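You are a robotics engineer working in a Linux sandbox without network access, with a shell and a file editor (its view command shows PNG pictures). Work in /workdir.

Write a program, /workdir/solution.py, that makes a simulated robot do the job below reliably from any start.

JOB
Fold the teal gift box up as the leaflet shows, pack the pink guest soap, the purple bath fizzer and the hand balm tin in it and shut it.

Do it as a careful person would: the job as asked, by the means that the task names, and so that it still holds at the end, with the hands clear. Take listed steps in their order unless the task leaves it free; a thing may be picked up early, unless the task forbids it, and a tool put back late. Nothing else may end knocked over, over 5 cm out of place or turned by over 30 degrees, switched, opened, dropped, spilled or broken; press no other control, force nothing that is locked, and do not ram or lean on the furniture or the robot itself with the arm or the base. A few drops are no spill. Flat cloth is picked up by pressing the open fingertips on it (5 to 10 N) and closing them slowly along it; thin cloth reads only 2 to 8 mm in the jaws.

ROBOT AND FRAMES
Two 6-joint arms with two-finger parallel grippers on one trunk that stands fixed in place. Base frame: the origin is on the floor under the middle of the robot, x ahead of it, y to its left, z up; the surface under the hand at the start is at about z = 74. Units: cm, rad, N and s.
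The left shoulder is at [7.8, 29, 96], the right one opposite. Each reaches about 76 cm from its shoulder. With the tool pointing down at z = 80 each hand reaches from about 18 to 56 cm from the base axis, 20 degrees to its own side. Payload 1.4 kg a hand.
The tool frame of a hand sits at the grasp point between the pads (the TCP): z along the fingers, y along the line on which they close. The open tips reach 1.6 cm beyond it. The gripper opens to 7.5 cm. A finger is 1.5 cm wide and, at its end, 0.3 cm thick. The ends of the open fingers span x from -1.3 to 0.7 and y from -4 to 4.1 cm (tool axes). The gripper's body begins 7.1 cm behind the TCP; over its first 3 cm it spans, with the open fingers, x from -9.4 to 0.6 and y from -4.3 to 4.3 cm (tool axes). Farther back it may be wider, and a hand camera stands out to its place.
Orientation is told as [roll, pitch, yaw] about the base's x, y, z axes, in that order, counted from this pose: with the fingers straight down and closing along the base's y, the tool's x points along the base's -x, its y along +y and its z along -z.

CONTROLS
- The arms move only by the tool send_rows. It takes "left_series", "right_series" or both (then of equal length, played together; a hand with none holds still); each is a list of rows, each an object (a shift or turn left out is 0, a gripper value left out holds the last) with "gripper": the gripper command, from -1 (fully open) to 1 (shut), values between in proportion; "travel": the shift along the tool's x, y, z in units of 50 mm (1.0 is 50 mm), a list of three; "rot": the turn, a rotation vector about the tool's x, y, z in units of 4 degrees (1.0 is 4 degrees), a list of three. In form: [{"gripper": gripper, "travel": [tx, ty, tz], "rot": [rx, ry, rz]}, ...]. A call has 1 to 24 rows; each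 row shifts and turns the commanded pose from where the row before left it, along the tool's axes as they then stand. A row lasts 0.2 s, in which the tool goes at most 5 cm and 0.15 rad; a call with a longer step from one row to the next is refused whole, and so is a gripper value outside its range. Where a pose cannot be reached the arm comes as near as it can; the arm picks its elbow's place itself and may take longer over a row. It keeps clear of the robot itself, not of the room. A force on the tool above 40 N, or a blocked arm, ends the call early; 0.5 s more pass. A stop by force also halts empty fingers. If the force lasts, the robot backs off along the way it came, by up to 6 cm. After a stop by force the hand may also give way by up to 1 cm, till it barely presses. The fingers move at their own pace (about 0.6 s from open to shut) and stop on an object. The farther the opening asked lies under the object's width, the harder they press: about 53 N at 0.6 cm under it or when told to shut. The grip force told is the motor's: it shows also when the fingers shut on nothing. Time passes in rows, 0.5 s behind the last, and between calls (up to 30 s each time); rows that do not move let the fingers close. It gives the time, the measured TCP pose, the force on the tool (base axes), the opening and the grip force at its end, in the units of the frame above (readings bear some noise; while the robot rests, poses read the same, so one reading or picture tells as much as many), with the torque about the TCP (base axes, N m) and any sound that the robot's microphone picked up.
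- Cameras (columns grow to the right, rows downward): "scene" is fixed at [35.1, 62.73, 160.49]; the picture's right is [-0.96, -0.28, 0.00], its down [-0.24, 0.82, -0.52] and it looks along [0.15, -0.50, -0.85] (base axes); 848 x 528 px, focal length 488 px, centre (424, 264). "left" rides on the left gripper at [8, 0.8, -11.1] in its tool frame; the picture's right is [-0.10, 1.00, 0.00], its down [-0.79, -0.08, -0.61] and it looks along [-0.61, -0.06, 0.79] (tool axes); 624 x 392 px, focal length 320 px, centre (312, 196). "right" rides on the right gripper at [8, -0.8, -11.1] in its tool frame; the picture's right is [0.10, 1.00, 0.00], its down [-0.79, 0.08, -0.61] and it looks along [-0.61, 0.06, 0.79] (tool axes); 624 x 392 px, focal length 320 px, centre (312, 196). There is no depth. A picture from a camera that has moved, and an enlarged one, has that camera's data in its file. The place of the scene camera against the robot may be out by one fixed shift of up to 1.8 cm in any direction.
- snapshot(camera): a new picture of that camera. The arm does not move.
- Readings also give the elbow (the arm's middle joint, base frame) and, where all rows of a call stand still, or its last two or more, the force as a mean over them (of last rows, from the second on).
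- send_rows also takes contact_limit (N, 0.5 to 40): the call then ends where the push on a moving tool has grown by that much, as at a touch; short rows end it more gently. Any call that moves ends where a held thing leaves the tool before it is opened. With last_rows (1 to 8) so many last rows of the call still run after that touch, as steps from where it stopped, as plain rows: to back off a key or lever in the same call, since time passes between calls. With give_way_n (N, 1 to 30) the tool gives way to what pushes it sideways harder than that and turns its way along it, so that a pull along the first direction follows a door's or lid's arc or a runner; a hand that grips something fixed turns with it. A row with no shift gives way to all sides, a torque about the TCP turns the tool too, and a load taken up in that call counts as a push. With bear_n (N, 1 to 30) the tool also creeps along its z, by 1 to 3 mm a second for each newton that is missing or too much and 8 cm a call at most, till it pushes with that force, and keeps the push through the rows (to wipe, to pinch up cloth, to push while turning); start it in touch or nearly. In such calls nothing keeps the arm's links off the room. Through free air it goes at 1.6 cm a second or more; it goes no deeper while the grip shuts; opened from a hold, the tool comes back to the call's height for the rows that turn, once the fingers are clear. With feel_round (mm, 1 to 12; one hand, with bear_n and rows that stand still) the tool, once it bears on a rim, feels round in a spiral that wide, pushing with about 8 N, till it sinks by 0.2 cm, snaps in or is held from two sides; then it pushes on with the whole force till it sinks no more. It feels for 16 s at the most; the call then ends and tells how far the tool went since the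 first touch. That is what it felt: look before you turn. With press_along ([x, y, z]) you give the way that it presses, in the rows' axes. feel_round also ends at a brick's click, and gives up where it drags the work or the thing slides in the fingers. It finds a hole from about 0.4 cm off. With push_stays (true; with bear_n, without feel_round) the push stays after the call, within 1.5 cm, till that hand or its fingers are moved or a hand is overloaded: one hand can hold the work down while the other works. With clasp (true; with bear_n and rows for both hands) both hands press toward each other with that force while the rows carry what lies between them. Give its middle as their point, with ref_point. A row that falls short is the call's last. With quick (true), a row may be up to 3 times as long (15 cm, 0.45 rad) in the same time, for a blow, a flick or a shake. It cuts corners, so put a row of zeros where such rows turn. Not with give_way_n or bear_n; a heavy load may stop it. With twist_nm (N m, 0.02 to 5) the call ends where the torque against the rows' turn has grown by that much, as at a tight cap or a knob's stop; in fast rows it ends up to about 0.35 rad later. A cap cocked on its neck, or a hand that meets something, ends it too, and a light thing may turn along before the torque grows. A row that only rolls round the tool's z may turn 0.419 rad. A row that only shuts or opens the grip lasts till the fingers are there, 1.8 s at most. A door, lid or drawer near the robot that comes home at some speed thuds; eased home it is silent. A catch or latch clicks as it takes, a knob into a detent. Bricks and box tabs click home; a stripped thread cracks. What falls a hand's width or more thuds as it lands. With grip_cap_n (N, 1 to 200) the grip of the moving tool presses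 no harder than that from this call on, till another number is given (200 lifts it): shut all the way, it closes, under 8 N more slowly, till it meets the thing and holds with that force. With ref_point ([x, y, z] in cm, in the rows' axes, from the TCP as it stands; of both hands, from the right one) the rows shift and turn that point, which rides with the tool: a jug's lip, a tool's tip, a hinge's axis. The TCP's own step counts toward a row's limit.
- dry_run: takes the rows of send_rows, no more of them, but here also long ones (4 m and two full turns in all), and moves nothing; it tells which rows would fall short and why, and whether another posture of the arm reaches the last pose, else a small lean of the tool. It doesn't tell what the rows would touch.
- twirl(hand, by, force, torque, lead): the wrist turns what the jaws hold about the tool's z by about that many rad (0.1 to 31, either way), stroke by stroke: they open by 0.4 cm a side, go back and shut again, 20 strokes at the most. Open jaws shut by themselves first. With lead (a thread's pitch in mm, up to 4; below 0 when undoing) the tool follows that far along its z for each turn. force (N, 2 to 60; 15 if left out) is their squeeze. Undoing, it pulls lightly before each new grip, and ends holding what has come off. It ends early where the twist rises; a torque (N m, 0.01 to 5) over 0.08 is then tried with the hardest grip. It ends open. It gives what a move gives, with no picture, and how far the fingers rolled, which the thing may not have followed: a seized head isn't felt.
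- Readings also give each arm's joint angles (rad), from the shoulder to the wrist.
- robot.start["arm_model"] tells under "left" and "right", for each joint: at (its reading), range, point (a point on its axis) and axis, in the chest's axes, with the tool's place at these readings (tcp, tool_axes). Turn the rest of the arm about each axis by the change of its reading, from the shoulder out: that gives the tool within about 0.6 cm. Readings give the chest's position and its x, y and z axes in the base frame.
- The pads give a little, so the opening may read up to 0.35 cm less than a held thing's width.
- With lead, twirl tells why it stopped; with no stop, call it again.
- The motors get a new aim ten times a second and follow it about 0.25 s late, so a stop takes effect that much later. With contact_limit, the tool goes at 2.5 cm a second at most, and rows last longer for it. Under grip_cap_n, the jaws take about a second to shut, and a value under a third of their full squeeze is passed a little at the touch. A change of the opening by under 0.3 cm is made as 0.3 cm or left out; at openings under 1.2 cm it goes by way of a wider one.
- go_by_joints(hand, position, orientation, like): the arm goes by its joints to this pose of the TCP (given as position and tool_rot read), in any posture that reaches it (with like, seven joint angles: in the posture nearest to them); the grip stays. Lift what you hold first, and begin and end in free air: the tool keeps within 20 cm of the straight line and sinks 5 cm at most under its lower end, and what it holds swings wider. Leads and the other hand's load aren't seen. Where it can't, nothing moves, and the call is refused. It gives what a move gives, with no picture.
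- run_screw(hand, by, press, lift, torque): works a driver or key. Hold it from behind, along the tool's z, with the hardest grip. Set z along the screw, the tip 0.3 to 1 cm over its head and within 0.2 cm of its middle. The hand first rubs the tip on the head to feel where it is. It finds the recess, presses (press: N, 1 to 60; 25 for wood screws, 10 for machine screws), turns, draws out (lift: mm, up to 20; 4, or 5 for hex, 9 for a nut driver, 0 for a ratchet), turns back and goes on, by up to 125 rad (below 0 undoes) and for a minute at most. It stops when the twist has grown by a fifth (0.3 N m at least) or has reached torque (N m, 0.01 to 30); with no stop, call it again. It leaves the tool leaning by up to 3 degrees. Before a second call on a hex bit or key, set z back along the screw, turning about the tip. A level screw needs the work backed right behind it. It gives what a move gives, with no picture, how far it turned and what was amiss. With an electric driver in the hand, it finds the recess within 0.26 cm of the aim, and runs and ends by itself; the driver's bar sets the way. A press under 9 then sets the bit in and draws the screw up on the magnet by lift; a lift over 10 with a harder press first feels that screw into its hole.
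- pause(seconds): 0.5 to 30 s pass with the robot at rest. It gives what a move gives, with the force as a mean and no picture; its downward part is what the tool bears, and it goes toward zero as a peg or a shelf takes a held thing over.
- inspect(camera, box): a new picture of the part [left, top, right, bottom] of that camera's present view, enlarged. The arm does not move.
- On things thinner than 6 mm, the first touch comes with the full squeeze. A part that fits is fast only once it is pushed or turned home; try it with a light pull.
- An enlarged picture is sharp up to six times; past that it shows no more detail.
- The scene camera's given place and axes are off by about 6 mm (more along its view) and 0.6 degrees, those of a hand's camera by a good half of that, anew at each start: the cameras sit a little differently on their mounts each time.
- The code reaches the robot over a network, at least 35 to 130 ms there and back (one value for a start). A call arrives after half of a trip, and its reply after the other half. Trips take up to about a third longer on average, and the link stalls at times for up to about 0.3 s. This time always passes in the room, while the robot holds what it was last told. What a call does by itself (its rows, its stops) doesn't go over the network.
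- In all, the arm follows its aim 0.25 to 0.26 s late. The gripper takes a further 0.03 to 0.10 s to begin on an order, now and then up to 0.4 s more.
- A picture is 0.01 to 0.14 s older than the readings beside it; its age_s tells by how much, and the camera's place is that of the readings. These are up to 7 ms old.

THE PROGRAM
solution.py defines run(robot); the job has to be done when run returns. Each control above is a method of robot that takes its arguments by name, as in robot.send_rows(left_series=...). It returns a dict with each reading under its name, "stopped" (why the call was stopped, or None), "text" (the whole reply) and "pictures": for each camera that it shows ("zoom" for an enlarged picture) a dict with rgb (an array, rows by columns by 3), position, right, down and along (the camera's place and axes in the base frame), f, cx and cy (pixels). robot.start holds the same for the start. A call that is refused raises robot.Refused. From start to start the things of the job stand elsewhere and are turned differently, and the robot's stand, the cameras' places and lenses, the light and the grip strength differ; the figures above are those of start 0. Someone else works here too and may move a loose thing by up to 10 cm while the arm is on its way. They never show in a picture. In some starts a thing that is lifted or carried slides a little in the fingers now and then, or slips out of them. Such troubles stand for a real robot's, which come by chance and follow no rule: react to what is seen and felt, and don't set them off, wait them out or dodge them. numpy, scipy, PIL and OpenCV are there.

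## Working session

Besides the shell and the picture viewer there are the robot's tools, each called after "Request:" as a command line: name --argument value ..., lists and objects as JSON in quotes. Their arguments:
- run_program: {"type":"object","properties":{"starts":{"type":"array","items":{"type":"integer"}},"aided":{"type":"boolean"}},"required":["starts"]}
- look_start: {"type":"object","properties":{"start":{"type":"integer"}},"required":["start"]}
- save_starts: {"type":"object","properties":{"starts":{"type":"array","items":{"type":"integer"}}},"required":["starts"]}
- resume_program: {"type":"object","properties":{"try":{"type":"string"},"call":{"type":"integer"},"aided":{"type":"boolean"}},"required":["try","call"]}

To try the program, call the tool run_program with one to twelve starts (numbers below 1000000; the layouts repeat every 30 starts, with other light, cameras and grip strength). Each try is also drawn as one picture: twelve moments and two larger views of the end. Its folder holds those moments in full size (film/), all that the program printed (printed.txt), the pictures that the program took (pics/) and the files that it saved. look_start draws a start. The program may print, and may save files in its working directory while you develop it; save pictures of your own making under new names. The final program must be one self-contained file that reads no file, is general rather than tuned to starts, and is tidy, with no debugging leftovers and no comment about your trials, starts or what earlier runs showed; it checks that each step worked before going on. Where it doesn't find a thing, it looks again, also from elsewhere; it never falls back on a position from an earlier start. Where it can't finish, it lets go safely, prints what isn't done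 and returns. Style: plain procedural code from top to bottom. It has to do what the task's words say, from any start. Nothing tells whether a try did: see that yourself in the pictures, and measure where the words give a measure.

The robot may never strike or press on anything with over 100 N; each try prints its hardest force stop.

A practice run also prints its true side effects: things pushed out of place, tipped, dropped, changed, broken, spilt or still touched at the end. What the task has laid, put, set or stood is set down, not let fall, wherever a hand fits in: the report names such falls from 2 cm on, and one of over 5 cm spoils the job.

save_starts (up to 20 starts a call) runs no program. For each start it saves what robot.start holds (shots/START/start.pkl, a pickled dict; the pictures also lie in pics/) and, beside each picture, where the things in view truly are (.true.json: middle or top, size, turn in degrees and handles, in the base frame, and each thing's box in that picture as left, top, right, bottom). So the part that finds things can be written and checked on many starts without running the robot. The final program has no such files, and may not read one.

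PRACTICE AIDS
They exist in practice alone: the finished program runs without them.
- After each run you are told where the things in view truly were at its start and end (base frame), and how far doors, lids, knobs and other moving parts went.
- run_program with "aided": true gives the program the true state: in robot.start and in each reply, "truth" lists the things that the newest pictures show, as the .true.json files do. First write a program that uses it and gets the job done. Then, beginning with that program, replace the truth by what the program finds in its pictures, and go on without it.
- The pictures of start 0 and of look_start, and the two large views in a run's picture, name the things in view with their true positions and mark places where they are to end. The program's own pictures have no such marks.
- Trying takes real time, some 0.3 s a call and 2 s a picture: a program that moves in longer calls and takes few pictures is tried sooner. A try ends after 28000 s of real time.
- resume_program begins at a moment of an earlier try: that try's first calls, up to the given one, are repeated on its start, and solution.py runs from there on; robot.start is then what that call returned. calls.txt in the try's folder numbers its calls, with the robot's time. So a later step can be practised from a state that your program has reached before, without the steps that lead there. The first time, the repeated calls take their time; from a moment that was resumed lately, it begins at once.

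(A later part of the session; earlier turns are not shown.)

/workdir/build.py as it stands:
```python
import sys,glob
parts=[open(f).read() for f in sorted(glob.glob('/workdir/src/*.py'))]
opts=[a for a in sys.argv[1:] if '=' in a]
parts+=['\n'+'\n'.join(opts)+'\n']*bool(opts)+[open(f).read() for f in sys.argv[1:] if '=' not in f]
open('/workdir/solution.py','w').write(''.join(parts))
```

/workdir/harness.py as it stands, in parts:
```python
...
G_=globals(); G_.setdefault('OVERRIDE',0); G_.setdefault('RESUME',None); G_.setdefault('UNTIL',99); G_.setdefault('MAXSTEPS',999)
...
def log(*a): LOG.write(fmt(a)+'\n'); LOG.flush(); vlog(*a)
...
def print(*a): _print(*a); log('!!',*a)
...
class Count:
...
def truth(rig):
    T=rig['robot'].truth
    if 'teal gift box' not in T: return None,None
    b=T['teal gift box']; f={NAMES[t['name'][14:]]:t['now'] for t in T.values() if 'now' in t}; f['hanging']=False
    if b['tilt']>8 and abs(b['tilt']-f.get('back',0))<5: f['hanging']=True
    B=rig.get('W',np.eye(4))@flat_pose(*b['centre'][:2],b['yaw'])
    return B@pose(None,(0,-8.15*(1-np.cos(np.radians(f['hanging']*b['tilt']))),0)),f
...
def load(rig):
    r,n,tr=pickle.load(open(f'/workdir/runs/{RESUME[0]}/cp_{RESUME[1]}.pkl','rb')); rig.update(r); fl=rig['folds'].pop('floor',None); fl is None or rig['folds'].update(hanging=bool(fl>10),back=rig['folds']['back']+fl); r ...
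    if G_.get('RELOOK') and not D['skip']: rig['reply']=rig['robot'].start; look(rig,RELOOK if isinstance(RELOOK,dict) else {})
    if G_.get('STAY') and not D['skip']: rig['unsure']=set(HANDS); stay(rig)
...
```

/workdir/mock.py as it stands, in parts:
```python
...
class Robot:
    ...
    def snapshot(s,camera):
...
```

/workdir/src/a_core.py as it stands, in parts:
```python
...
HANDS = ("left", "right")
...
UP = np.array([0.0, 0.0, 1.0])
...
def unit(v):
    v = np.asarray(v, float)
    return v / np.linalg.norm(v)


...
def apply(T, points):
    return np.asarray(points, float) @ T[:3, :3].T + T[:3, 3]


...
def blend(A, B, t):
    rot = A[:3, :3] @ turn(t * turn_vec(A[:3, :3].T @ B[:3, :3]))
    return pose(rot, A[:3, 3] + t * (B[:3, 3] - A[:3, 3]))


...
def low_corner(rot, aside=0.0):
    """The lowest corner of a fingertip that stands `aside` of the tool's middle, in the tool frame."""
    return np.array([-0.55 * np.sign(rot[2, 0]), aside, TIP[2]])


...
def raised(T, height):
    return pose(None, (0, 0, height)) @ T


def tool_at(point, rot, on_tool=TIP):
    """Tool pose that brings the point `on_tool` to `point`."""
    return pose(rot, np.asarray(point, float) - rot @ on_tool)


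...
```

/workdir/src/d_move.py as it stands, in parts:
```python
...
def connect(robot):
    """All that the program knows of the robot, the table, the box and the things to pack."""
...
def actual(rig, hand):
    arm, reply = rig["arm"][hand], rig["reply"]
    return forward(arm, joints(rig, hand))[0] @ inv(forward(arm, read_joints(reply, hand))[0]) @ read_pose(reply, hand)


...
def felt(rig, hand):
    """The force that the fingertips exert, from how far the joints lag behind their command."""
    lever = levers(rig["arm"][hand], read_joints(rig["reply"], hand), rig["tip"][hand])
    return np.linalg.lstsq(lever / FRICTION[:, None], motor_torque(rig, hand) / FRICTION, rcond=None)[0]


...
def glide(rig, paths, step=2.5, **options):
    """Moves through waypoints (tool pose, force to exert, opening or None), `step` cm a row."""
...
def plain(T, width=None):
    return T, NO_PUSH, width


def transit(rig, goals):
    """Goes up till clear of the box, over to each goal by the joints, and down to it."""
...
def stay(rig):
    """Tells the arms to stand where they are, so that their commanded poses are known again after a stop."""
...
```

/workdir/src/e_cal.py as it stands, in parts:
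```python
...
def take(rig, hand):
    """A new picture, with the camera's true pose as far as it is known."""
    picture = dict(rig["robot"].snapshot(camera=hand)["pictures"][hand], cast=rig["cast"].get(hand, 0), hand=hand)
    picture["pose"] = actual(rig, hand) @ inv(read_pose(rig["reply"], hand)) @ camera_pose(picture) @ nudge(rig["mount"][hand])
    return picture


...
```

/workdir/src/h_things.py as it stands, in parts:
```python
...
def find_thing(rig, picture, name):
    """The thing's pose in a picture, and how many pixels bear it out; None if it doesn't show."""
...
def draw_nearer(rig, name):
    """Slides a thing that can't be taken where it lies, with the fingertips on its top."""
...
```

```bash
cd /workdir; cat src/a_core.py src/j_main.py; cat src/f_look.py | sed -n 1,140p
```

```text
"""Folds the teal gift box as its leaflet shows, packs the soap, the fizzer and the tin, and shuts it.

The arms are first calibrated on the flat blank. After each step a jointed model of the box is
fitted to both hand cameras' pictures, and the step is repeated if its creases aren't as they
should be. A RuntimeError stands for a step that went wrong. Units: cm, N, degrees.
"""
import re

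import numpy as np
import cv2
from scipy.spatial.transform import Rotation

TABLE = 74.0
HANDS = ("left", "right")
SIDE = {"left": 1, "right": -1}
TIP = np.array([0.0, 0.0, 1.6])           # middle of the shut fingertips, tool frame
APEXES = np.array([[0.55, -3.9, 1.6], [0.55, 3.9, 1.6]])    # the open fingertips' corners on the camera's side
SHOULDER = {hand: np.array([6.0, 30.0 * SIDE[hand]]) for hand in HANDS}
UP = np.array([0.0, 0.0, 1.0])
TEAL = 0.3                                # log(green / red) above which a pixel is card


# ---------------------------------------------------------------- geometry

def unit(v):
    v = np.asarray(v, float)
    return v / np.linalg.norm(v)


def cross(a, b):
    return np.array([a[1] * b[2] - a[2] * b[1], a[2] * b[0] - a[0] * b[2], a[0] * b[1] - a[1] * b[0]])


def turn(vec):
    """Rotation matrix of a rotation vector (rad)."""
    return cv2.Rodrigues(np.asarray(vec, float))[0]


def turn_vec(rot):
    return Rotation.from_matrix(rot).as_rotvec()


def pose(rot=None, at=(0, 0, 0)):
    T = np.eye(4)
    if rot is not None:
        T[:3, :3] = rot
    T[:3, 3] = at
    return T


def inv(T):
    return pose(T[:3, :3].T, -T[:3, :3].T @ T[:3, 3])


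def apply(T, points):
    return np.asarray(points, float) @ T[:3, :3].T + T[:3, 3]


def about(point, vec):
    """Pose that turns by a rotation vector about an axis through a point."""
    rot = turn(vec)
    return pose(rot, point - rot @ point)


def nudge(x):
    """Pose of a shift and a rotation vector."""
    return pose(turn(x[3:]), x[:3])


def flat_pose(x, y, yaw_deg):
    return pose(turn(UP * np.radians(yaw_deg)), (x, y, TABLE))


def bearing(v):
    return np.degrees(np.arctan2(v[1], v[0]))


def yaw_of(T):
    return bearing(T[:, 0])


def wrap(deg):
    return (deg + 180.0) % 360.0 - 180.0


def blend(A, B, t):
    rot = A[:3, :3] @ turn(t * turn_vec(A[:3, :3].T @ B[:3, :3]))
    return pose(rot, A[:3, 3] + t * (B[:3, 3] - A[:3, 3]))


def heading(deg):
    return np.array([np.cos(np.radians(deg)), np.sin(np.radians(deg)), 0.0])


def swing(rot, lean, toward):
    """Swings the fingers by `lean` degrees toward the direction `toward`."""
    return turn(cross(heading(toward), UP) * np.radians(lean)) @ rot


def aim(face, lean=0.0, toward=0.0):
    """Tool axes: fingers down and camera on the side `face` (degrees about z), then swung."""
    x = heading(face)
    return swing(np.stack([x, cross(-UP, x), -UP], axis=1), lean, toward)


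def low_corner(rot, aside=0.0):
    """The lowest corner of a fingertip that stands `aside` of the tool's middle, in the tool frame."""
    return np.array([-0.55 * np.sign(rot[2, 0]), aside, TIP[2]])


def backed(T, distance):
    return T @ pose(None, (0, 0, -distance))


def raised(T, height):
    return pose(None, (0, 0, height)) @ T


def tool_at(point, rot, on_tool=TIP):
    """Tool pose that brings the point `on_tool` to `point`."""
    return pose(rot, np.asarray(point, float) - rot @ on_tool)


# ---------------------------------------------------------------- arms

def other(hand):
    return HANDS[hand == "left"]


def make_arm(start, hand):
    model = start["arm_model"][hand]
    used = [0, 1, 3, 4, 5, 6]
    chest = pose(np.array(start["chest axes"]).T, start["chest position"])
    u, _, vt = np.linalg.svd(np.array(model["tool_axes"]).T)
    return {"at": np.array(model["at"])[used], "range": np.array(model["range"])[used],
            "point": apply(chest, np.array(model["point"])[used]),
            "axis": np.array([unit(chest[:3, :3] @ model["axis"][i]) for i in used]),
            "tool": chest @ pose(u @ vt, model["tcp"])}


def forward(arm, q):
    """Tool pose, and a point and the direction of each joint's axis."""
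    T = np.eye(4)
    points, axes = [], []
    for p, a, d in zip(arm["point"], arm["axis"], q - arm["at"]):
        points.append(T[:3, :3] @ p + T[:3, 3])
        axes.append(T[:3, :3] @ a)
        T = T @ about(p, a * d)
    return T @ arm["tool"], np.array(points), np.array(axes)


def solve_joints(arm, goal, q, limits=None):
    """Joint angles nearest to a tool pose, and by how much (cm) they miss it."""
    q = np.array(q, float)
    low, high = (arm["range"] if limits is None else limits).T
    for _ in range(40):
        T, points, axes = forward(arm, q)
        err = np.r_[goal[:3, 3] - T[:3, 3], 15 * turn_vec(goal[:3, :3] @ T[:3, :3].T)]
        miss = np.linalg.norm(err)
        if miss < 0.02:
            break
        J = np.vstack([np.cross(axes, T[:3, 3] - points).T, 15 * axes.T])
        slope = J.T @ err
        J = J * ~(((q <= low) & (slope < 0)) | ((q >= high) & (slope > 0)))
        step = np.linalg.solve(J.T @ J + 0.5 * np.eye(6), J.T @ err)
        moved = np.clip(q + step * 0.4 / max(0.4, np.abs(step).max()), low, high)
        if np.abs(moved - q).max() < 2e-4:
            break
        q = moved
    return q, miss


def read_pose(reply, hand):
    rot = Rotation.from_euler("xyz", reply[hand + "_tool_rot"]).as_matrix()
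    return pose(rot @ np.diag([-1.0, 1.0, -1.0]), reply[hand + "_position"])


def read_joints(reply, hand):
    return np.array(reply[hand + "_joint angles"])[[0, 1, 3, 4, 5, 6]]


# ---------------------------------------------------------------- the job

def station(rig, name):
    """Where the box has to lie for a step, so that both hands reach their parts of it and it stays on the table."""
    if name == "sides":
        return flat_pose(max(41.5, edge_at(rig, 15) + 9), 10, 18)
    x = max(39.5, edge_at(rig, 0) + 8, min(edge_at(rig, 20) + 9.5, 43.5))
    if name == "front":
        return flat_pose(x, -7, np.interp(x - edge_at(rig, 16), (10, 15), (-19, -8)))
    if name == "far wing":
        return flat_pose(x, -7, max(yaw_of(station(rig, "front")), 3 * (x - 39.5) - 17))
    if name == "lid":
        return flat_pose(x + 0.5, -8, min(6 + 2 * (x - 39.5), 15))
    return flat_pose(max(41.5, edge_at(rig, -8) + 11), -6, 3)


def at_station(rig, name):
    return lambda: drag_box(rig, station(rig, name))


def get_bearings(rig):
    for attempt in range(3):
        try:
            pictures = survey(rig, spot_blank(rig, attempt))
            for x, y in ((40, -30), (26, -24)):
                transit(rig, {"right": lookout(rig, "right", x, y)})
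                pictures.append(take(rig, "right"))
            map_table(rig, pictures)
            return
        except RuntimeError as error:
            print(f"Trouble with finding the blank: {error}.")
            stand_clear(rig)
            for hand in HANDS:
                rig["dq"][hand] = rig["mount"][hand] = np.zeros(6)
    raise RuntimeError("the blank wasn't found")


def fold_sides(rig):
    look(rig, {})
    x = max(42, edge_at(rig, 2) + 17.5)
    overhang = x > 48.5                   # the far edge would be out of reach, so the near one is to jut over the table's
    push_blank(rig, station(rig, "sides") if overhang else flat_pose(x, 10, np.interp(x, (42, 47), (18, 24))))
    for side in (1,) if overhang else (-1, 1):
        carry_out(rig, "starting a side's crease", lambda: tip_blank(rig, side), {})
    for side, s in ((-1, "-"), (1, "+")):
        carry_out(rig, "a side wall", lambda: fold_side(rig, side),
                  {"side" + s: (76, 88, 110), "front ear" + s: (-90, -39, 90), "back ear" + s: (-90, -39, 90)},
                  at_station(rig, "sides") if side > 0 else None)


def fold_ears(rig):
    for side, end, place in ((1, 1, "sides"), (-1, -1, "sides"), (1, -1, "front"), (-1, 1, "front")):
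        name = ("back" if end > 0 else "front") + " ear" + "+-"[side < 0]
        carry_out(rig, "an ear", lambda: fold_ear(rig, side, end), {name: (70, 86, 110)}, at_station(rig, place))


def fold_front_wall(rig):
    place = at_station(rig, "front")
    carry_out(rig, "starting the front crease", lambda: break_crease(rig, "front", "right", (1, -11.3), aim(270, 42, 90), -1), {}, place)
    rig["folds"]["front"] = 7
    carry_out(rig, "the front wall", lambda: fold_front(rig), {"front": (78, 90, 102), "top": (0, 88, 180), "inner": (0, 92, 180)}, place)
    rig["folds"].update(dict.fromkeys(("front", "top", "inner", "side+", "side-", "front ear+", "front ear-"), 90))


def fold_lid(rig):
    for name, at, rot, side in (("wing+", (11.2, 24), swing(aim(90, 30, 270), 10, 180), -1),
                                ("flap", (0, 30.7), aim(90, 34, 270), -1),
                                ("wing-", (-11.2, 24), swing(aim(90, 25, 270), 10, 0), 1)):
        place = at_station(rig, "far wing" if name == "wing+" else "front")
        carry_out(rig, "starting a crease of the lid", lambda: break_crease(rig, name, "left", at, rot, side), {}, place)
        rig["folds"][name] = 8
    carry_out(rig, "the back wall", lambda: fold_back(rig), {"back": (18, 29, 50)}, place)
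    carry_out(rig, "a wing", lambda: fold_lid_panel(rig, "wing-"), {"wing-": (88, 96, 130)}, place)
    place = at_station(rig, "lid")
    carry_out(rig, "a wing", lambda: fold_lid_panel(rig, "wing+"), {"wing+": (88, 96, 130)}, place)
    carry_out(rig, "the flap", lambda: fold_lid_panel(rig, "flap"), {"flap": (48, 67, 100)}, place)
    for _ in range(3):
        drag_box(rig, station(rig, "end"))
        if not rig["folds"]["hanging"]:
            return
        carry_out(rig, "setting the tray down", lambda: set_tray_down(rig), {})
    raise RuntimeError("the tray doesn't stay on the table")


def shut(rig):
    rig["folds"].update({"back ear+": 88, "back ear-": 88})
    carry_out(rig, "the lid", lambda: shut_lid(rig), {"back": (80, 89, 100), "lid": (85, 92, 180), "flap": (0, 86, 180)},
              at_station(rig, "end"))


def run(robot):
    rig = connect(robot)
    stages = [("finding the blank", get_bearings), ("making room", clear_table), ("the side walls", fold_sides),
              ("the ears", fold_ears), ("the front wall", fold_front_wall), ("the lid's creases", fold_lid),
              ("packing", pack), ("shutting the box", shut)]
    for done, (_, stage) in enumerate(stages):
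        try:
            stage(rig)
        except (RuntimeError, robot.Refused) as error:
            stand_clear(rig)
            print(f"Stopped, since {error}. Not done: {', '.join(name for name, _ in stages[done:])}.")
            return
    print("The box is folded, packed and shut.")


# ---------------------------------------------------------------- seeing the box

def climb(score, x, steps, halvings):
    """Changes one number at a time as long as the score rises, in ever smaller steps."""
    x, best = np.array(x, float), score(np.array(x, float))
    for level in range(halvings):
        for _ in range(8):
            before = best
            for move in np.diag(steps)[np.nonzero(steps)] / 2 ** level:
                for tried in (x + move, x - move):
                    value = score(tried)
                    if value > best:
                        x, best = tried, value
                        break
            if best == before:
                break
    return x, best


def silhouette(picture, polygons):
    """Mask of what polygons in the base frame cover in a picture."""
    mask = np.zeros(picture["rgb"].shape[:2], np.uint8)
    places = np.round(pixels(picture, apply(inv(picture["pose"]), np.concatenate(polygons))) * 16).astype(np.int32)
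    for polygon in np.split(places, np.cumsum([len(p) for p in polygons])[:-1]):
        cv2.fillConvexPoly(mask, cv2.convexHull(polygon), 1, shift=4)
    return mask


def card_evidence(rig, picture):
    """For each pixel a vote for or against card, and how much it looks like a cut edge amid card."""
    masks = colour_masks(picture, rig["wood"][picture["hand"]])
    ridge = cv2.morphologyEx(np.clip(tealness(picture), 0, 0.55), cv2.MORPH_BLACKHAT, np.ones((7, 7), np.uint8))
    return dict(picture, votes=masks["card"].astype(np.int8) - masks["brown"], ridge=cv2.GaussianBlur(ridge, (0, 0), 1.5))


def box_score(pictures, box, folds):
    poses = {name: box @ T for name, T in panel_poses(folds).items()}
    polygons = panel_corners(poses)
    cut = ~RIM["crease"]
    each = np.array(list(poses.values()))[RIM["panel"][cut]]
    rim = np.einsum("nij,nj->ni", each[:, :3, :3], RIM["at"][cut]) + each[:, :3, 3]
    rim = rim[(each[:, 2, :3] * RIM["out"][cut]).sum(1) > 0.3]
    score = 0.0
    for picture in pictures:
        score += cv2.sumElems(picture["votes"] * silhouette(picture, polygons).view(np.int8))[0]
        if len(rim):
            score += 50 * sample(picture["ridge"], pixels(picture, apply(inv(picture["pose"]), rim))).sum()
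    return score


def fit_box(pictures, box, folds, names, cost):
    """Fits the box's place and the named creases' angles, at a cost for each degree of change.
    Gives the score, the place and all angles."""
    def state(x):
        return box @ pose(None, (*x[:2], 0)) @ about(MIDDLE, UP * np.radians(x[2])), {**folds, **dict(zip(names, x[3:]))}

    def score(x):
        return box_score(pictures, *state(x)) - cost * np.abs(x - first)[3:].sum() - 100 * np.maximum(lowest - x[3:], 0).sum()

    first = np.r_[0, 0, 0, [folds[name] for name in names]]
    lowest = np.array([-60 if "ear" in name else 0 for name in names])
    x, _ = climb(score, first, np.r_[2, 2, 6, np.zeros(len(names))], 4)
    for k, low in enumerate(lowest, 3):
        x = max([x] + [np.r_[x[:k], angle, x[k + 1:]] for angle in range(low, 130, 6)], key=score)
    x, best = climb(score, x, np.r_[0.4, 0.4, 1.2, np.full(len(names), 8)], 4)
    return best, *state(x)


def agreement(pictures, box, folds):
    """The share of the card, as seen or as modelled, on which the two agree."""
    polygons = [apply(box, corners) for corners in panel_corners(panel_poses(folds))]
    votes = np.array([picture["votes"] for picture in pictures])
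    model = np.array([silhouette(picture, polygons) for picture in pictures]) > 0
    return (model & (votes > 0)).sum() / ((votes > 0).sum() + (model & (votes < 0)).sum() + 1)


def look(rig, expected):
    """Finds the box's place and the angles of the creases in `expected`, which may as well be unchanged."""
    guesses = [rig["folds"] | expected] + [rig["folds"]] * bool(expected)
    guesses = [folds | {"hanging": rocked} for folds in guesses for rocked in (False, True) if 8 < folds["back"] < 50 or not rocked]
    names = [name for name in CREASES if name in expected or name == "back" and rig["folds"][name] > 8]
    for attempt, (ahead, left) in enumerate(((0, 0), (8, 12), (8, -14))):
        transit(rig, {hand: lookout(rig, hand, x + ahead, y + left) for hand, (x, y) in HOME.items()})
        pictures = [card_evidence(rig, take(rig, hand)) for hand in HANDS]
        _, box, folds = max((fit_box(pictures, rig["box"], guess, names, 0.3) for guess in guesses), key=lambda fit: fit[0])
        if agreement(pictures, box, folds) < 0.8:
            turned = [box @ about(MIDDLE, UP * np.radians(angle)) for angle in (0, -40, 40)]
            _, box, folds = max((fit_box(pictures, B, folds, CREASES, 12) for B in turned), key=lambda fit: fit[0])
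        if agreement(pictures, box, folds) >= 0.8 - 0.05 * attempt:
            rig["box"], rig["folds"] = box, folds
            return
    raise RuntimeError("the box can't be made out")


def carry_out(rig, what, work, goal, place=None):
    """Does a step and looks at the result, a few times if need be. The goal gives for some
    creases the least, the usual and the greatest angle; `place` first puts the box where it is needed."""
    for _ in range(4):
        if place:
            place()
        try:
            work()
            trouble = None
        except RuntimeError as error:
            trouble = error
            stand_clear(rig)
        look(rig, {name: usual for name, (_, usual, _) in goal.items()})
        wrong = [f"{name} at {rig['folds'][name]:.0f} degrees" for name, (low, _, high) in goal.items()
                 if not low <= rig["folds"][name] <= high]
        if not trouble and not wrong:
            return
        print(f"Trouble with {what}: {trouble or ', '.join(wrong)}.")
    raise RuntimeError(f"{what} didn't work")
```

```bash
cd /workdir; mkdir -p exp; cat > exp/x_stroke.py <<'E'

def run(robot):
    robot=Count(robot); rig=connect(robot); rep=rig['reply']; cmd=rig['command']; wid=rig['width']
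    r,n,tr=pickle.load(open(f'/workdir/runs/{XRUN}/cp_1.0.pkl','rb')); rig.update(r); rig.update(reply=rep,command=cmd,width=wid,aim={})
    rig['unsure']=set(HANDS); stay(rig)
    rig['things']['soap']=find_thing(rig,take(rig,'right'),'soap')[0]
    def slow(rig, hand, rot, points, press, drag):
        tip = rig["tip"][hand] = low_corner(rot)
        log('rot',rot.tolist().__repr__(),tip)
        poses = [tool_at(p, rot, tip) for p in points]
        transit(rig, {hand: plain(raised(poses[0], 2), 0)})
        way=[plain(raised(poses[0], z)) for z in (2,1, 0.5, 0)] + [(poses[0], -press * UP, None)]
        d=unit(points[-1]-points[0])
        way+=[(blend(poses[0],poses[-1],t),min(1,3*t)*drag*d-press*UP,None) for t in np.arange(1,11)/10]
        for w in way:
            glide(rig,{hand:[w]},1.1)
            robot.snapshot(camera='right')
            t=robot.truth['pink guest soap']
            log('tip',apply(actual(rig,hand),tip),'F',felt(rig,hand),'read',rig['reply']['right_force'],'soap',apply(rig['W'],t['centre']),t['yaw'],t['tilt'])
    G_['stroke']=slow
    draw_nearer(rig,'soap')
E
python3 build.py "XRUN='094_start50'" harness.py exp/x_stroke.py
```

```text
(no output)
```

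Request:
resume_program --try "094_start50" --call 98 --aided true

```text
start 50: the program ran to its end; ended at 227 s after 34 calls; force stops 1, the hardest at 40 N; side effects: wb soap is still touched; picture: runs/096_start50/film.png
truly, at the start (base frame, cm): teal gift box middle [41.7, 17.9, 74.1], turned -4.0 degrees; pink guest soap middle [69.2, -14.9, 75.2], turned -91.0 degrees; teal gift box inside top [41.7, 18.0, 74.3], turned -4.0 degrees; purple bath fizzer middle [50.2, -19.8, 75.1], turned -136.0 degrees; hand balm tin middle [59.8, -9.0, 75.0], turned -117.0 degrees; teal gift box left side middle [29.4, 18.8, 74.1], turned to 0.0 degrees (shut 90.0, open 0.0); teal gift box left front ear middle [28.6, 8.0, 74.1], turned to -0.0 degrees (shut 90.0, open 0.0); teal gift box front wall middle [40.9, 7.1, 74.1], turned to -0.0 degrees (shut 90.0, open 0.0); teal gift box wall top middle [40.7, 4.1, 74.1], turned to -0.0 degrees (shut 90.0, open 0.0); teal gift box left back ear middle [30.2, 29.5, 74.1], turned to 0.0 degrees (shut 90.0, open 0.0); teal gift box inner wall middle [40.5, 1.1, 74.1], turned to -0.0 degrees (shut 90.0, open 0.0); teal gift box back wall middle [42.5, 28.7, 74.1], turned to -0.0 degrees (shut 90.0, open 0.0); teal gift box right side middle [54.0, 17.0, 74.1], turned to 0.0 degrees (shut 90.0, open 0.0); teal gift box right front ear middle [53.2, 6.2, 74.1], turned to -0.0 degrees (shut 90.0, open 0.0); teal gift box left lid wing middle [32.1, 40.1, 74.1], turned to 0.0 degrees (shut 90.0, open 0.0); teal gift box lid middle [43.2, 38.9, 74.1], turned to 0.0 degrees (shut 90.0, open 0.0)
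truly, at the end (base frame, cm): teal gift box middle [41.7, 17.9, 74.1], turned -4.0 degrees; pink guest soap middle [48.7, -19.9, 76.5], turned -120.0 degrees; teal gift box inside top [41.7, 18.0, 74.3], turned -4.0 degrees; purple bath fizzer middle [40.9, -37.7, 75.1], turned -143.0 degrees; hand balm tin middle [48.6, -37.5, 75.0], turned -127.0 degrees; teal gift box left side middle [29.4, 18.8, 74.1], turned to 0.0 degrees (shut 90.0, open 0.0); teal gift box left back ear middle [30.2, 29.5, 74.1], turned to 0.0 degrees (shut 90.0, open 0.0); teal gift box inner wall middle [40.5, 1.1, 74.1], turned to -0.0 degrees (shut 90.0, open 0.0); teal gift box left front ear middle [28.6, 8.0, 74.1], turned to -0.0 degrees (shut 90.0, open 0.0); teal gift box back wall middle [42.5, 28.7, 74.1], turned to -0.0 degrees (shut 90.0, open 0.0); teal gift box wall top middle [40.7, 4.1, 74.1], turned to -0.0 degrees (shut 90.0, open 0.0); teal gift box right front ear middle [53.2, 6.2, 74.1], turned to -0.0 degrees (shut 90.0, open 0.0); teal gift box left lid wing middle [32.1, 40.1, 74.1], turned to 0.0 degrees (shut 90.0, open 0.0); teal gift box front wall middle [40.9, 7.1, 74.1], turned to -0.0 degrees (shut 90.0, open 0.0); teal gift box lid middle [43.2, 38.9, 74.1], turned to 0.0 degrees (shut 90.0, open 0.0); teal gift box right side middle [54.0, 17.0, 74.1], turned to 0.0 degrees (shut 90.0, open 0.0)
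truly, parts that move: teal gift box left side turns from 90 (shut) to 0 (open) degrees: 0 at the start, 0 to 0 on the way, 0 at the end; teal gift box left front ear turns from 90 (shut) to 0 (open) degrees: -0 at the start, -0 to -0 on the way, -0 at the end; teal gift box front wall turns from 90 (shut) to 0 (open) degrees: -0 at the start, -0 to -0 on the way, -0 at the end; teal gift box wall top turns from 90 (shut) to 0 (open) degrees: -0 at the start, -0 to -0 on the way, -0 at the end; teal gift box left back ear turns from 90 (shut) to 0 (open) degrees: 0 at the start, 0 to 0 on the way, 0 at the end; teal gift box inner wall turns from 90 (shut) to 0 (open) degrees: -0 at the start, -0 to -0 on the way, -0 at the end; teal gift box back wall turns from 90 (shut) to 0 (open) degrees: -0 at the start, -0 to -0 on the way, -0 at the end; teal gift box right side turns from 90 (shut) to 0 (open) degrees: 0 at the start, 0 to 0 on the way, 0 at the end
```

Request:
resume_program --try "094_start50" --call 71 --aided true

```text
start 50: the program ran to its end; ended at 167 s after 34 calls; force stops 0; side effects: none; picture: runs/097_start50/film.png
truly, at the start (base frame, cm): teal gift box middle [41.7, 17.9, 74.1], turned -4.0 degrees; pink guest soap middle [69.2, -14.9, 75.2], turned -91.0 degrees; teal gift box inside top [41.7, 18.0, 74.3], turned -4.0 degrees; purple bath fizzer middle [50.2, -19.8, 75.1], turned -136.0 degrees; hand balm tin middle [59.8, -9.0, 75.0], turned -117.0 degrees; teal gift box left side middle [29.4, 18.8, 74.1], turned to 0.0 degrees (shut 90.0, open 0.0); teal gift box left front ear middle [28.6, 8.0, 74.1], turned to -0.0 degrees (shut 90.0, open 0.0); teal gift box front wall middle [40.9, 7.1,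 74.1], turned to -0.0 degrees (shut 90.0, open 0.0); teal gift box wall top middle [40.7, 4.1, 74.1], turned to -0.0 degrees (shut 90.0, open 0.0); teal gift box left back ear middle [30.2, 29.5, 74.1], turned to 0.0 degrees (shut 90.0, open 0.0); teal gift box inner wall middle [40.5, 1.1, 74.1], turned to -0.0 degrees (shut 90.0, open 0.0); teal gift box back wall middle [42.5, 28.7, 74.1], turned to -0.0 degrees (shut 90.0, open 0.0); teal gift box right side middle [54.0, 17.0, 74.1], turned to 0.0 degrees (shut 90.0, open 0.0); teal gift box right front ear middle [53.2, 6.2, 74.1], turned to -0.0 degrees (shut 90.0, open 0.0); teal gift box left lid wing middle [32.1, 40.1, 74.1], turned to 0.0 degrees (shut 90.0, open 0.0); teal gift box lid middle [43.2, 38.9, 74.1], turned to 0.0 degrees (shut 90.0, open 0.0)
truly, at the end (base frame, cm): teal gift box middle [41.7, 17.9, 74.1], turned -4.0 degrees; pink guest soap middle [69.1, -15.4, 75.2], turned -91.0 degrees; teal gift box inside top [41.7, 18.0, 74.3], turned -4.0 degrees; purple bath fizzer middle [40.9, -37.7, 75.1], turned -143.0 degrees; hand balm tin middle [48.6, -37.5, 75.0], turned -127.0 degrees; teal gift box left back ear middle [30.2, 29.5, 74.1], turned to 0.0 degrees (shut 90.0, open 0.0); teal gift box left lid wing middle [32.1, 40.1, 74.1], turned to 0.0 degrees (shut 90.0, open 0.0); teal gift box inner wall middle [40.5, 1.1, 74.1], turned to -0.0 degrees (shut 90.0, open 0.0); teal gift box back wall middle [42.5, 28.7, 74.1], turned to -0.0 degrees (shut 90.0, open 0.0); teal gift box lid middle [43.2, 38.9, 74.1], turned to 0.0 degrees (shut 90.0, open 0.0); teal gift box right front ear middle [53.2, 6.2, 74.1], turned to -0.0 degrees (shut 90.0, open 0.0); teal gift box left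 side middle [29.4, 18.8, 74.1], turned to 0.0 degrees (shut 90.0, open 0.0); teal gift box wall top middle [40.7, 4.1, 74.1], turned to -0.0 degrees (shut 90.0, open 0.0); teal gift box lid flap middle [44.0, 48.7, 74.1], turned to 0.0 degrees (shut 90.0, open 0.0); teal gift box front wall middle [40.9, 7.1, 74.1], turned to -0.0 degrees (shut 90.0, open 0.0); teal gift box right lid wing middle [54.5, 38.4, 74.1], turned to 0.0 degrees (shut 90.0, open 0.0)
truly, parts that move: teal gift box left side turns from 90 (shut) to 0 (open) degrees: 0 at the start, 0 to 0 on the way, 0 at the end; teal gift box left front ear turns from 90 (shut) to 0 (open) degrees: -0 at the start, -0 to -0 on the way, -0 at the end; teal gift box front wall turns from 90 (shut) to 0 (open) degrees: -0 at the start, -0 to -0 on the way, -0 at the end; teal gift box wall top turns from 90 (shut) to 0 (open) degrees: -0 at the start, -0 to -0 on the way, -0 at the end; teal gift box left back ear turns from 90 (shut) to 0 (open) degrees: 0 at the start, 0 to 0 on the way, 0 at the end; teal gift box inner wall turns from 90 (shut) to 0 (open) degrees: -0 at the start, -0 to -0 on the way, -0 at the end; teal gift box back wall turns from 90 (shut) to 0 (open) degrees: -0 at the start, -0 to -0 on the way, -0 at the end; teal gift box right side turns from 90 (shut) to 0 (open) degrees: 0 at the start, 0 to 0 on the way, 0 at the end
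```

```bash
cd /workdir; for r in $(ls -d runs/* | tail -2); do echo $r; cat $r/log.txt | cut -c1-200; ls $r/pics | head -50 | tr '\n' ' '; done; cat grid.py
```

```text
runs/096_start50
 thing3 soap (array([62.3, -17.9]), 90, 3938) err [1.3 -0.4 1.2]
rot [[-0.8912251903564223, -0.1816773475978957, 0.4155851314038462], [-0.16465559485613698, 0.9833581958624199, 0.07678016483948362], [-0.4226182617406995, 1.18577789397387e-16, -0.9063077870366499]] 
tip [62.1 -17.9 78.7] F [0.2 -0.1 -0.7] read [-1.9, -0.2, -0.9] soap [61. -17.5 76.5] -91.0 90
tip [62.8 -17.4 78.7] F [0.4 -0.3 -2.4] read [-4.8, -1.0, 2.3] soap [61.2 -17.5 76.6] -91.0 84
tip [63. -17.7 77.9] F [-0.3 -0.4 -1.4] read [-8.7, -0.7, 1.3] soap [60.9 -17.5 76.5] -91.0 90
tip [63. -17.5 77.7] F [-0.3 -0.3 -1.8] read [-10.6, -2.4, 2.4] soap [60.9 -17.5 76.5] -91.0 90
tip [63.2 -17.7 77.6] F [-0.1 -0.2 -5.6] read [9.2, 1.9, 4.5] soap [60.9 -17.5 76.5] -91.0 90
tip [59.8 -18.7 74.6] F [-1.7 -0.5 0.1] read [3.8, 1.8, -1.6] soap [56.2 -17.9 76.5] -100.0 90
tip [57.9 -19.7 74.4] F [-0.7 -0.4 -0.7] read [-9.0, -0.7, 3.2] soap [54.6 -18.5 76.5] -102.0 90
tip [56.8 -20.2 74.4] F [-0.6 -0.4 -1.1] read [5.7, 1.4, 2.2] soap [53.6 -18.8 76.5] -102.0 90
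tip [55.5 -20.9 74.3] F [-0.7 -0.4 -1.1] read [-9.1, -2.0, 2.9] soap [52.4 -19.2 76.5] -103.0 90
tip [54.7 -21.3 74.4] F [-0.4 -0.3 -1.3] read [7.1, 2.1, 1.5] soap [51.6 -19.4 76.5] -104.0 90
tip [53.7 -21.8 74.3] F [-0.2 -0.3 -1.1] read [4.9, 1.9, 4.3] soap [50.8 -19.6 76.5] -107.0 90
tip [52.8 -22.3 74.4] F [-0.2 -0.3 -1.4] read [5.8, 1.8, 2.2] soap [50. -19.7 76.5] -111.0 90
tip [51.9 -22.8 74.4] F [-0.1 -0.1 -1.2] read [5.3, 1.0, -0.8] soap [49.4 -19.6 76.5] -113.0 90
tip [51. -23.3 74.4] F [-0.2 -0. -1.1] read [9.3, 1.2, -0.7] soap [48.9 -19.6 76.5] -115.0 90
tip [49.9 -23.8 74.4] F [-0.5 -0.2 -0.7] read [4.7, 0.4, -0.2] soap [48.1 -19.7 76.5] -120.0 90
128_right.json 128_right.png 131_right.json 131_right.png 133_right.json 133_right.png 135_right.json 135_right.png 137_right.json 137_right.png 139_right.json 139_right.png 141_right.json 141_right.png 144_right.json 144_right.png 146_right.json 146_right.png 148_right.json 148_right.png 150_right.json 150_right.png 152_right.json 152_right.png 154_right.json 154_right.png 156_right.json 156_right.png 158_right.json 158_right.png 160_right.json 160_right.png runs/097_start50
 thing3 soap (array([67.2, -15.6]), 90, 2477) err [-1.1 -0.4 2.2]
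rot [[0.20655924913825444, -0.886762438630439, 0.41350411609757565], [-0.9784340941501581, -0.18720625597844323, 0.08729571081727357], [-4.410709987313233e-16, -0.42261826174069944, -0.906307787036649
tip [66.7 -16. 78.3] F [-0.5 0.1 0.3] read [2.3, 0.6, -0.4] soap [68.3 -15.1 75.2] -92.0 0
tip [67.1 -16. 78.1] F [0.2 -0. -0.9] read [10.4, 3.8, 0.0] soap [68.3 -15.1 75.2] -92.0 0
tip [66.8 -15.9 77.3] F [0.2 -0.1 -0.8] read [-3.7, -1.0, -0.1] soap [68.3 -15.1 75.2] -92.0 0
tip [66.9 -15.8 76.9] F [0. -0.1 -0.7] read [6.3, 1.9, -0.7] soap [68.3 -15.1 75.2] -92.0 0
tip [66.6 -15.7 76.3] F [0.1 -0.1 -4.2] read [-3.1, -1.0, 3.3] soap [68.3 -15.1 75.2] -92.0 0
tip [65.8 -16. 76.4] F [-0.8 -0.5 -4.] read [7.1, 2.6, 3.2] soap [67.9 -15.1 75.9] -92.0 16
tip [62.8 -17.3 74.] F [-0.8 -0.3 -1.7] read [8.8, 4.4, 0.8] soap [68.5 -15.2 75.2] -91.0 0
tip [61.9 -17.6 74.] F [-1.1 -0.8 -1.5] read [11.6, 3.1, -0.9] soap [68.5 -15.2 75.2] -91.0 0
tip [61. -17.9 73.9] F [-1.6 -1. -1.3] read [-3.9, -0.2, 2.7] soap [68.5 -15.2 75.2] -91.0 0
tip [60.1 -18.3 73.9] F [-1.1 -1. -1.7] read [5.6, 2.5, 1.3] soap [68.5 -15.2 75.2] -91.0 0
tip [59.3 -18.8 73.9] F [-1.2 -1. -1.3] read [4.8, 1.9, 0.2] soap [68.5 -15.2 75.2] -91.0 0
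tip [58.2 -19.4 73.9] F [-0.9 -0.8 -1.2] read [3.8, 3.3, 0.4] soap [68.5 -15.2 75.2] -91.0 0
tip [57.3 -19.9 73.9] F [-1. -0.9 -1.1] read [6.3, 3.6, -0.2] soap [68.5 -15.2 75.2] -91.0 0
tip [56.3 -20.3 73.9] F [-1. -0.9 -1.] read [4.0, 2.5, 0.6] soap [68.5 -15.2 75.2] -91.0 0
tip [55.5 -20.8 73.9] F [-1. -0.8 -0.9] read [4.3, 2.1, 1.7] soap [68.5 -15.2 75.2] -91.0 0
095_right.json 095_right.png 099_right.json 099_right.png 101_right.json 101_right.png 103_right.json 103_right.png 105_right.json 105_right.png 107_right.json 107_right.png 109_right.json 109_right.png 111_right.json 111_right.png 113_right.json 113_right.png 115_right.json 115_right.png 118_right.json 118_right.png 120_right.json 120_right.png 122_right.json 122_right.png 124_right.json 124_right.png 126_right.json 126_right.png 128_right.json 128_right.png # python3 grid.py "steps" "x,y,yaw" ...   clearance of steps at given box poses (mock)
import sys,re
args=sys.argv[1:]; sys.argv=['mock.py','15']
src=open('/workdir/mock.py').read(); exec(src[:src.index('S.run(r)')].replace('g1<4.5 or g2<2 or g3<1.5 or short>.4','True'))
out=[]; S.log=lambda *a: out.append(S.fmt(a))
for p in args[1:]:
    r=Robot(15); rig=S.connect(S.Count(r)); rig['edge']=(S.heading(0),10); line=p+': '
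    for step in args[0].split(';'):
        rig['box']=S.flat_pose(*eval(p)); S.transit(rig,{h:S.lookout(rig,h,*S.HOME[h]) for h in S.HANDS}); out.clear()
        try: exec(step,vars(S),{'rig':rig})
        except RuntimeError as e: line+=f'ERR {e} '
        if not out: continue
        S.transit(rig,{h:S.lookout(rig,h,*S.HOME[h]) for h in S.HANDS})
        M=np.array([[float(v) for v in re.match(r'MOCK t\d+ links (\S+) hands (\S+) stand (\S+) short (\S+)',l).groups()] for l in out if l.startswith('MOCK')])
        miss=max([float(l.split()[2]) for l in out if 'MISS' in l],default=0)
        line+=f"| l{M[:,0].min()} h{M[:,1].min()} s{M[:,2].min()} sh{M[:,3].max()} m{miss} "
    print(line)
```

```bash
cd /workdir; grep -A16 "^def draw_nearer" runs/072_start31/solution.py | tail -8; for r in 072_start31 072_start45 073_start31 073_start45 074_start75 074_start79 075_start105 075_start61 075_start75 082_start22 082_start28 094_start52 094_start58; do echo "== $r"; awk '/^CP 1.0/{f=1} /^CP 2.0/{f=0} f' runs/$r/steps.txt | grep -B1 -A5 "^ *stroke [rl]" | grep -v "stroke:8" | cut -c1-100 | head -7; done; python3 - <<'E'
import json
d=json.load(open('/workdir/shots/21/pics/000_scene.true.json'))
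d=d if isinstance(d,list) else d['things']
for s in (21,23,24,27):
    d=json.load(open(f'/workdir/shots/{s}/pics/000_scene.true.json'))
    d=d if isinstance(d,list) else d['things']
    print(s,[(t['name'][-5:],t['centre'],t['yaw'],t.get('size')) for t in d if any(k in t['name'] for k in('soap','fizzer','balm'))])
E
```

```text
            if gap_to_things(rig, name, track[1:]) > THINGS[name]["size"][0] / 2 + 0.5 and on_table(rig, track[-1]) > 5:
                points = track + 0.7 * heading(direction) + THINGS[name]["shape"][:, 2].max() * UP
                plan = plan_stroke(rig, points, (8, 25, -15, 40, -28, 52, 62))
                if plan:
                    stroke(rig, *plan, points, 4, 2.5)
                    return
    raise RuntimeError(f"the {name} can't be reached")

== 072_start31
 thing48 tin None err None
 stroke right [59.9 -4.5] [53.7 -12.3] lean 25
 98 stroke:6 R[-22.4 -30.8 -0.] F[-1.1 -1.1 -0.3] box[0. 0.] -0 t0 
 thing53 soap (array([61. , -3.4]), 82, 962) err [-1.9 -0.2 -0.2]
 thing53 fizzer (array([44. , -37.4]), 0, 946) err [-0.7 0.1 -0.]
 thing53 tin None err None
 stroke right [59.9 -4.5] [53.7 -12.3] lean 25
== 072_start45
 thing58 tin None err None
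 stroke left [66.6 4.8] [60.6 -3.1] lean 40
 114 stroke:6 L[-26. 25.1 0.7] F[-0.4 4. -3.2] box[0. 0.] 0 t0 
 thing64 soap (array([36.8, -36.9]), -2, 2603) err [-0.7 0.8 -2.1]
 thing64 fizzer (array([46.6, -37.1]), 0, 851) err [-0.8 0.4 0.]
 thing64 tin (array([63.8, -0.7]), 0, 260) err [-0.8 -0.1 0.]
 stroke right [63.3 -1.2] [57. -9.] lean 40
== 073_start31
 thing50 soap (array([61.5, -3.9]), -98, 2806) err [-1.4 -0.7 -0.2]
 stroke right [61.2 -4.2] [54.9 -11.9] lean 25
 99 stroke:6 R[-20.6 -31.7 0.6] F[-0.3 -0.7 -2.9] box[-0. 0.] 0 t0 
 thing55 soap (array([46.8, -11.5]), 76, 1456) err [-1.3 0.1 0.8]
 thing55 fizzer (array([44.5, -37.2]), 0, 928) err [-0.6 0.2 0.]
 thing55 tin None err None
== 073_start45
 thing60 tin (array([67.1, 5.]), 0, 526) err [-0.5 -0.6 0.]
 stroke left [66.8 4.7] [60.7 -3.2] lean 40
 123 stroke:6 L[-27.8 27.4 2.8] F[-0.5 1.4 -5.4] box[0. 0.] 0 t0 
 thing67 soap (array([36.8, -37.1]), 0, 2632) err [-0.7 0.8 -0.1]
 thing67 fizzer (array([46.7, -37.1]), 0, 834) err [-0.8 0.4 0.]
 thing67 tin (array([60.6, -3.3]), 0, 294) err [-0.9 -0.1 0.]
== 074_start75
 thing66 tin (array([66.9, 4.8]), 0, 506) err [-0.7 -0.9 0.]
 stroke left [66.7 4.4] [60.5 -3.5] lean 40
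 131 stroke:6 L[-27.7 27.7 2.9] F[-0.1 1.4 -5.4] box[0. 0.] 0 t0 
 thing73 soap (array([39. , -36.8]), 1, 2253) err [-0.8 0.8 0.8]
 thing73 fizzer (array([48.2, -37.1]), 0, 765) err [-0.8 0.4 0.]
 thing73 tin (array([60.8, -3.4]), 0, 296) err [-0.8 0. 0.]
== 074_start79
 thing59 soap (array([61.8, -31.]), -68, 3951) err [-0.7 -0.3 0.9]
 stroke right [61.4 -31.] [51.4 -30.5] lean 25
 112 stroke:6 R[-14.8 -30.3 -0.1] F[0.2 0.5 0.6] box[-0. 0.] 0 t0 
 thing64 soap (array([56.2, -30.7]), -73, 1026) err [-1.3 -0.5 -0.1]
 thing64 fizzer (array([35.7, -36.]), 0, 850) err [-0.4 -0.3 0.]
 thing64 tin (array([43.9, -35.9]), 0, 688) err [-0.4 -0.3 0.]
== 075_start105
 thing75 tin (array([67.2, 5.2]), 0, 551) err [-0.3 -0.4 0.]
 stroke left [67. 4.9] [60.8 -3.] lean 40
 150 stroke:6 L[-27.9 26.6 2.8] F[-0.2 1.4 -5.5] box[0.1 -0.3] 0 t0 
 thing82 soap (array([36.9, -37.3]), 0, 2348) err [-0.6 0.7 -0.]
 thing82 fizzer (array([46.5, -37.5]), 0, 778) err [-0.6 0.2 0.]
 thing82 tin (array([60.9, -3.4]), 0, 307) err [-0.6 -0. 0.]
== 075_start61
 thing50 soap (array([61.7, -4.]), 81, 2669) err [-1.1 -0.6 -0.9]
 stroke right [61.5 -4.3] [55.1 -12.] lean 25
 105 stroke:6 R[-18.3 -32.1 2.4] F[-1.3 -0.5 -5.1] box[0. -0.] -0 t0 
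 thing55 soap (array([55.2, -11.3]), 80, 1179) err [-1.2 0.1 -0.9]
 thing55 fizzer (array([46.2, -37.6]), 0, 857) err [-0.4 0.2 0.]
 thing55 tin None err None
== 075_start75
 thing62 tin (array([66.9, 4.7]), 0, 498) err [-0.7 -0.9 0.]
 stroke left [66.7 4.4] [60.5 -3.5] lean 40
 125 stroke:6 L[-27.8 27.6 2.8] F[-0.6 1.7 -5.4] box[-0. 0.] -0 t0 
 thing69 soap (array([36.9, -36.9]), 1, 2395) err [-0.7 0.8 0.8]
 thing69 fizzer (array([46.3, -37.2]), 0, 797) err [-0.8 0.4 0.]
 thing69 tin (array([60.9, -3.5]), 0, 293) err [-0.9 -0. 0.]
== 082_start22
 thing58 soap (array([62.6, -17.2]), 70, 7065) err [-0.1 -0.6 2.]
 stroke right [62.2 -17.4] [53.5 -22.3] lean 25
 112 stroke:6 R[-0.6 -36.8 2.3] F[-1.8 -0.5 -4.3] box[0. 0.] -0 t0 
 thing63 soap (array([53.1, -21.4]), 68, 1168) err [-0.9 -0.1 1.]
 thing63 fizzer (array([36.2, -37.6]), 0, 1062) err [-0.1 -0.3 -0.]
 thing63 tin (array([44.2, -37.8]), 0, 725) err [0.1 -0.3 0.]
== 082_start28
 thing63 tin (array([64.5, 10.5]), 0, 441) err [0.2 -0.1 -0.]
 stroke left [64.3 10.2] [59.1 1.6] lean 25
 131 stroke:6 L[2.6 -32.4 2.7] F[-1.2 -0.9 -5.4] box[0. -0.] -0 t0 
 thing70 soap (array([36.1, -32.9]), 0, 2624) err [-0.5 0.6 -0.7]
 thing70 fizzer (array([45.8, -33.4]), 0, 780) err [-0.6 0.1 -0.]
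 thing70 tin (array([58.8, 1.1]), 0, 250) err [-0.3 -0.1 -0.]
== 094_start52
 thing59 soap (array([62.4, -17.2]), 70, 6644) err [-0.1 -0.6 2.1]
 stroke right [62.1 -17.4] [53.4 -22.4] lean 25
 114 stroke:6 R[-0.7 -36.7 2.3] F[-1.4 -0.6 -4.3] box[0. 0.] 0 t0 
 thing64 soap (array([53.1, -21.4]), 68, 1223) err [-0.8 -0.1 0.1]
 thing64 fizzer (array([36.1, -37.6]), 0, 1052) err [0.1 -0.1 -0.]
 thing64 tin (array([44.1, -37.5]), 0, 675) err [0.3 -0.2 0.]
== 094_start58
 thing62 tin (array([64.2, 10.5]), 0, 474) err [0. 0. -0.]
 stroke left [64. 10.2] [58.9 1.6] lean 25
 130 stroke:6 L[2.8 -32.4 2.6] F[-1.7 -0.3 -4.6] box[-0. 0.] -0 t0 
 thing69 soap (array([36.1, -36.9]), 3, 2751) err [-0.5 0.5 2.5]
 thing69 fizzer (array([46. , -37.2]), 0, 877) err [-0.4 0.2 -0.]
 thing69 tin (array([59. , 0.9]), 0, 318) err [-0.3 -0.1 -0.]
21 [(' soap', [36.6, -5.5, 75.2], 88.0, [7.8, 5.0, 2.4]), ('izzer', [33.4, -14.9, 75.1], 147.0, [4.8, 4.8, 2.2]), ('m tin', [55.6, 2.2, 75.0], -141.0, [5.2, 5.2, 2.0])]
23 [(' soap', [33.9, -23.6, 75.2], -65.0, [7.8, 5.0, 2.4]), ('izzer', [59.4, -30.0, 75.1], -101.0, [4.8, 4.8, 2.2]), ('m tin', [61.6, -11.7, 75.0], 159.0, [5.2, 5.2, 2.0])]
24 [(' soap', [31.9, -9.1, 75.2], -78.0, [7.8, 5.0, 2.4]), ('izzer', [23.6, -4.3, 75.1], 38.0, [4.8, 4.8, 2.2]), ('m tin', [47.2, -12.9, 75.0], 87.0, [5.2, 5.2, 2.0])]
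27 [(' soap', [41.1, -20.1, 75.2], -31.0, [7.8, 5.0, 2.4]), ('izzer', [37.8, -9.7, 75.1], 126.0, [4.8, 4.8, 2.2]), ('m tin', [64.0, -11.6, 75.0], 118.0, [5.2, 5.2, 2.0])]
```

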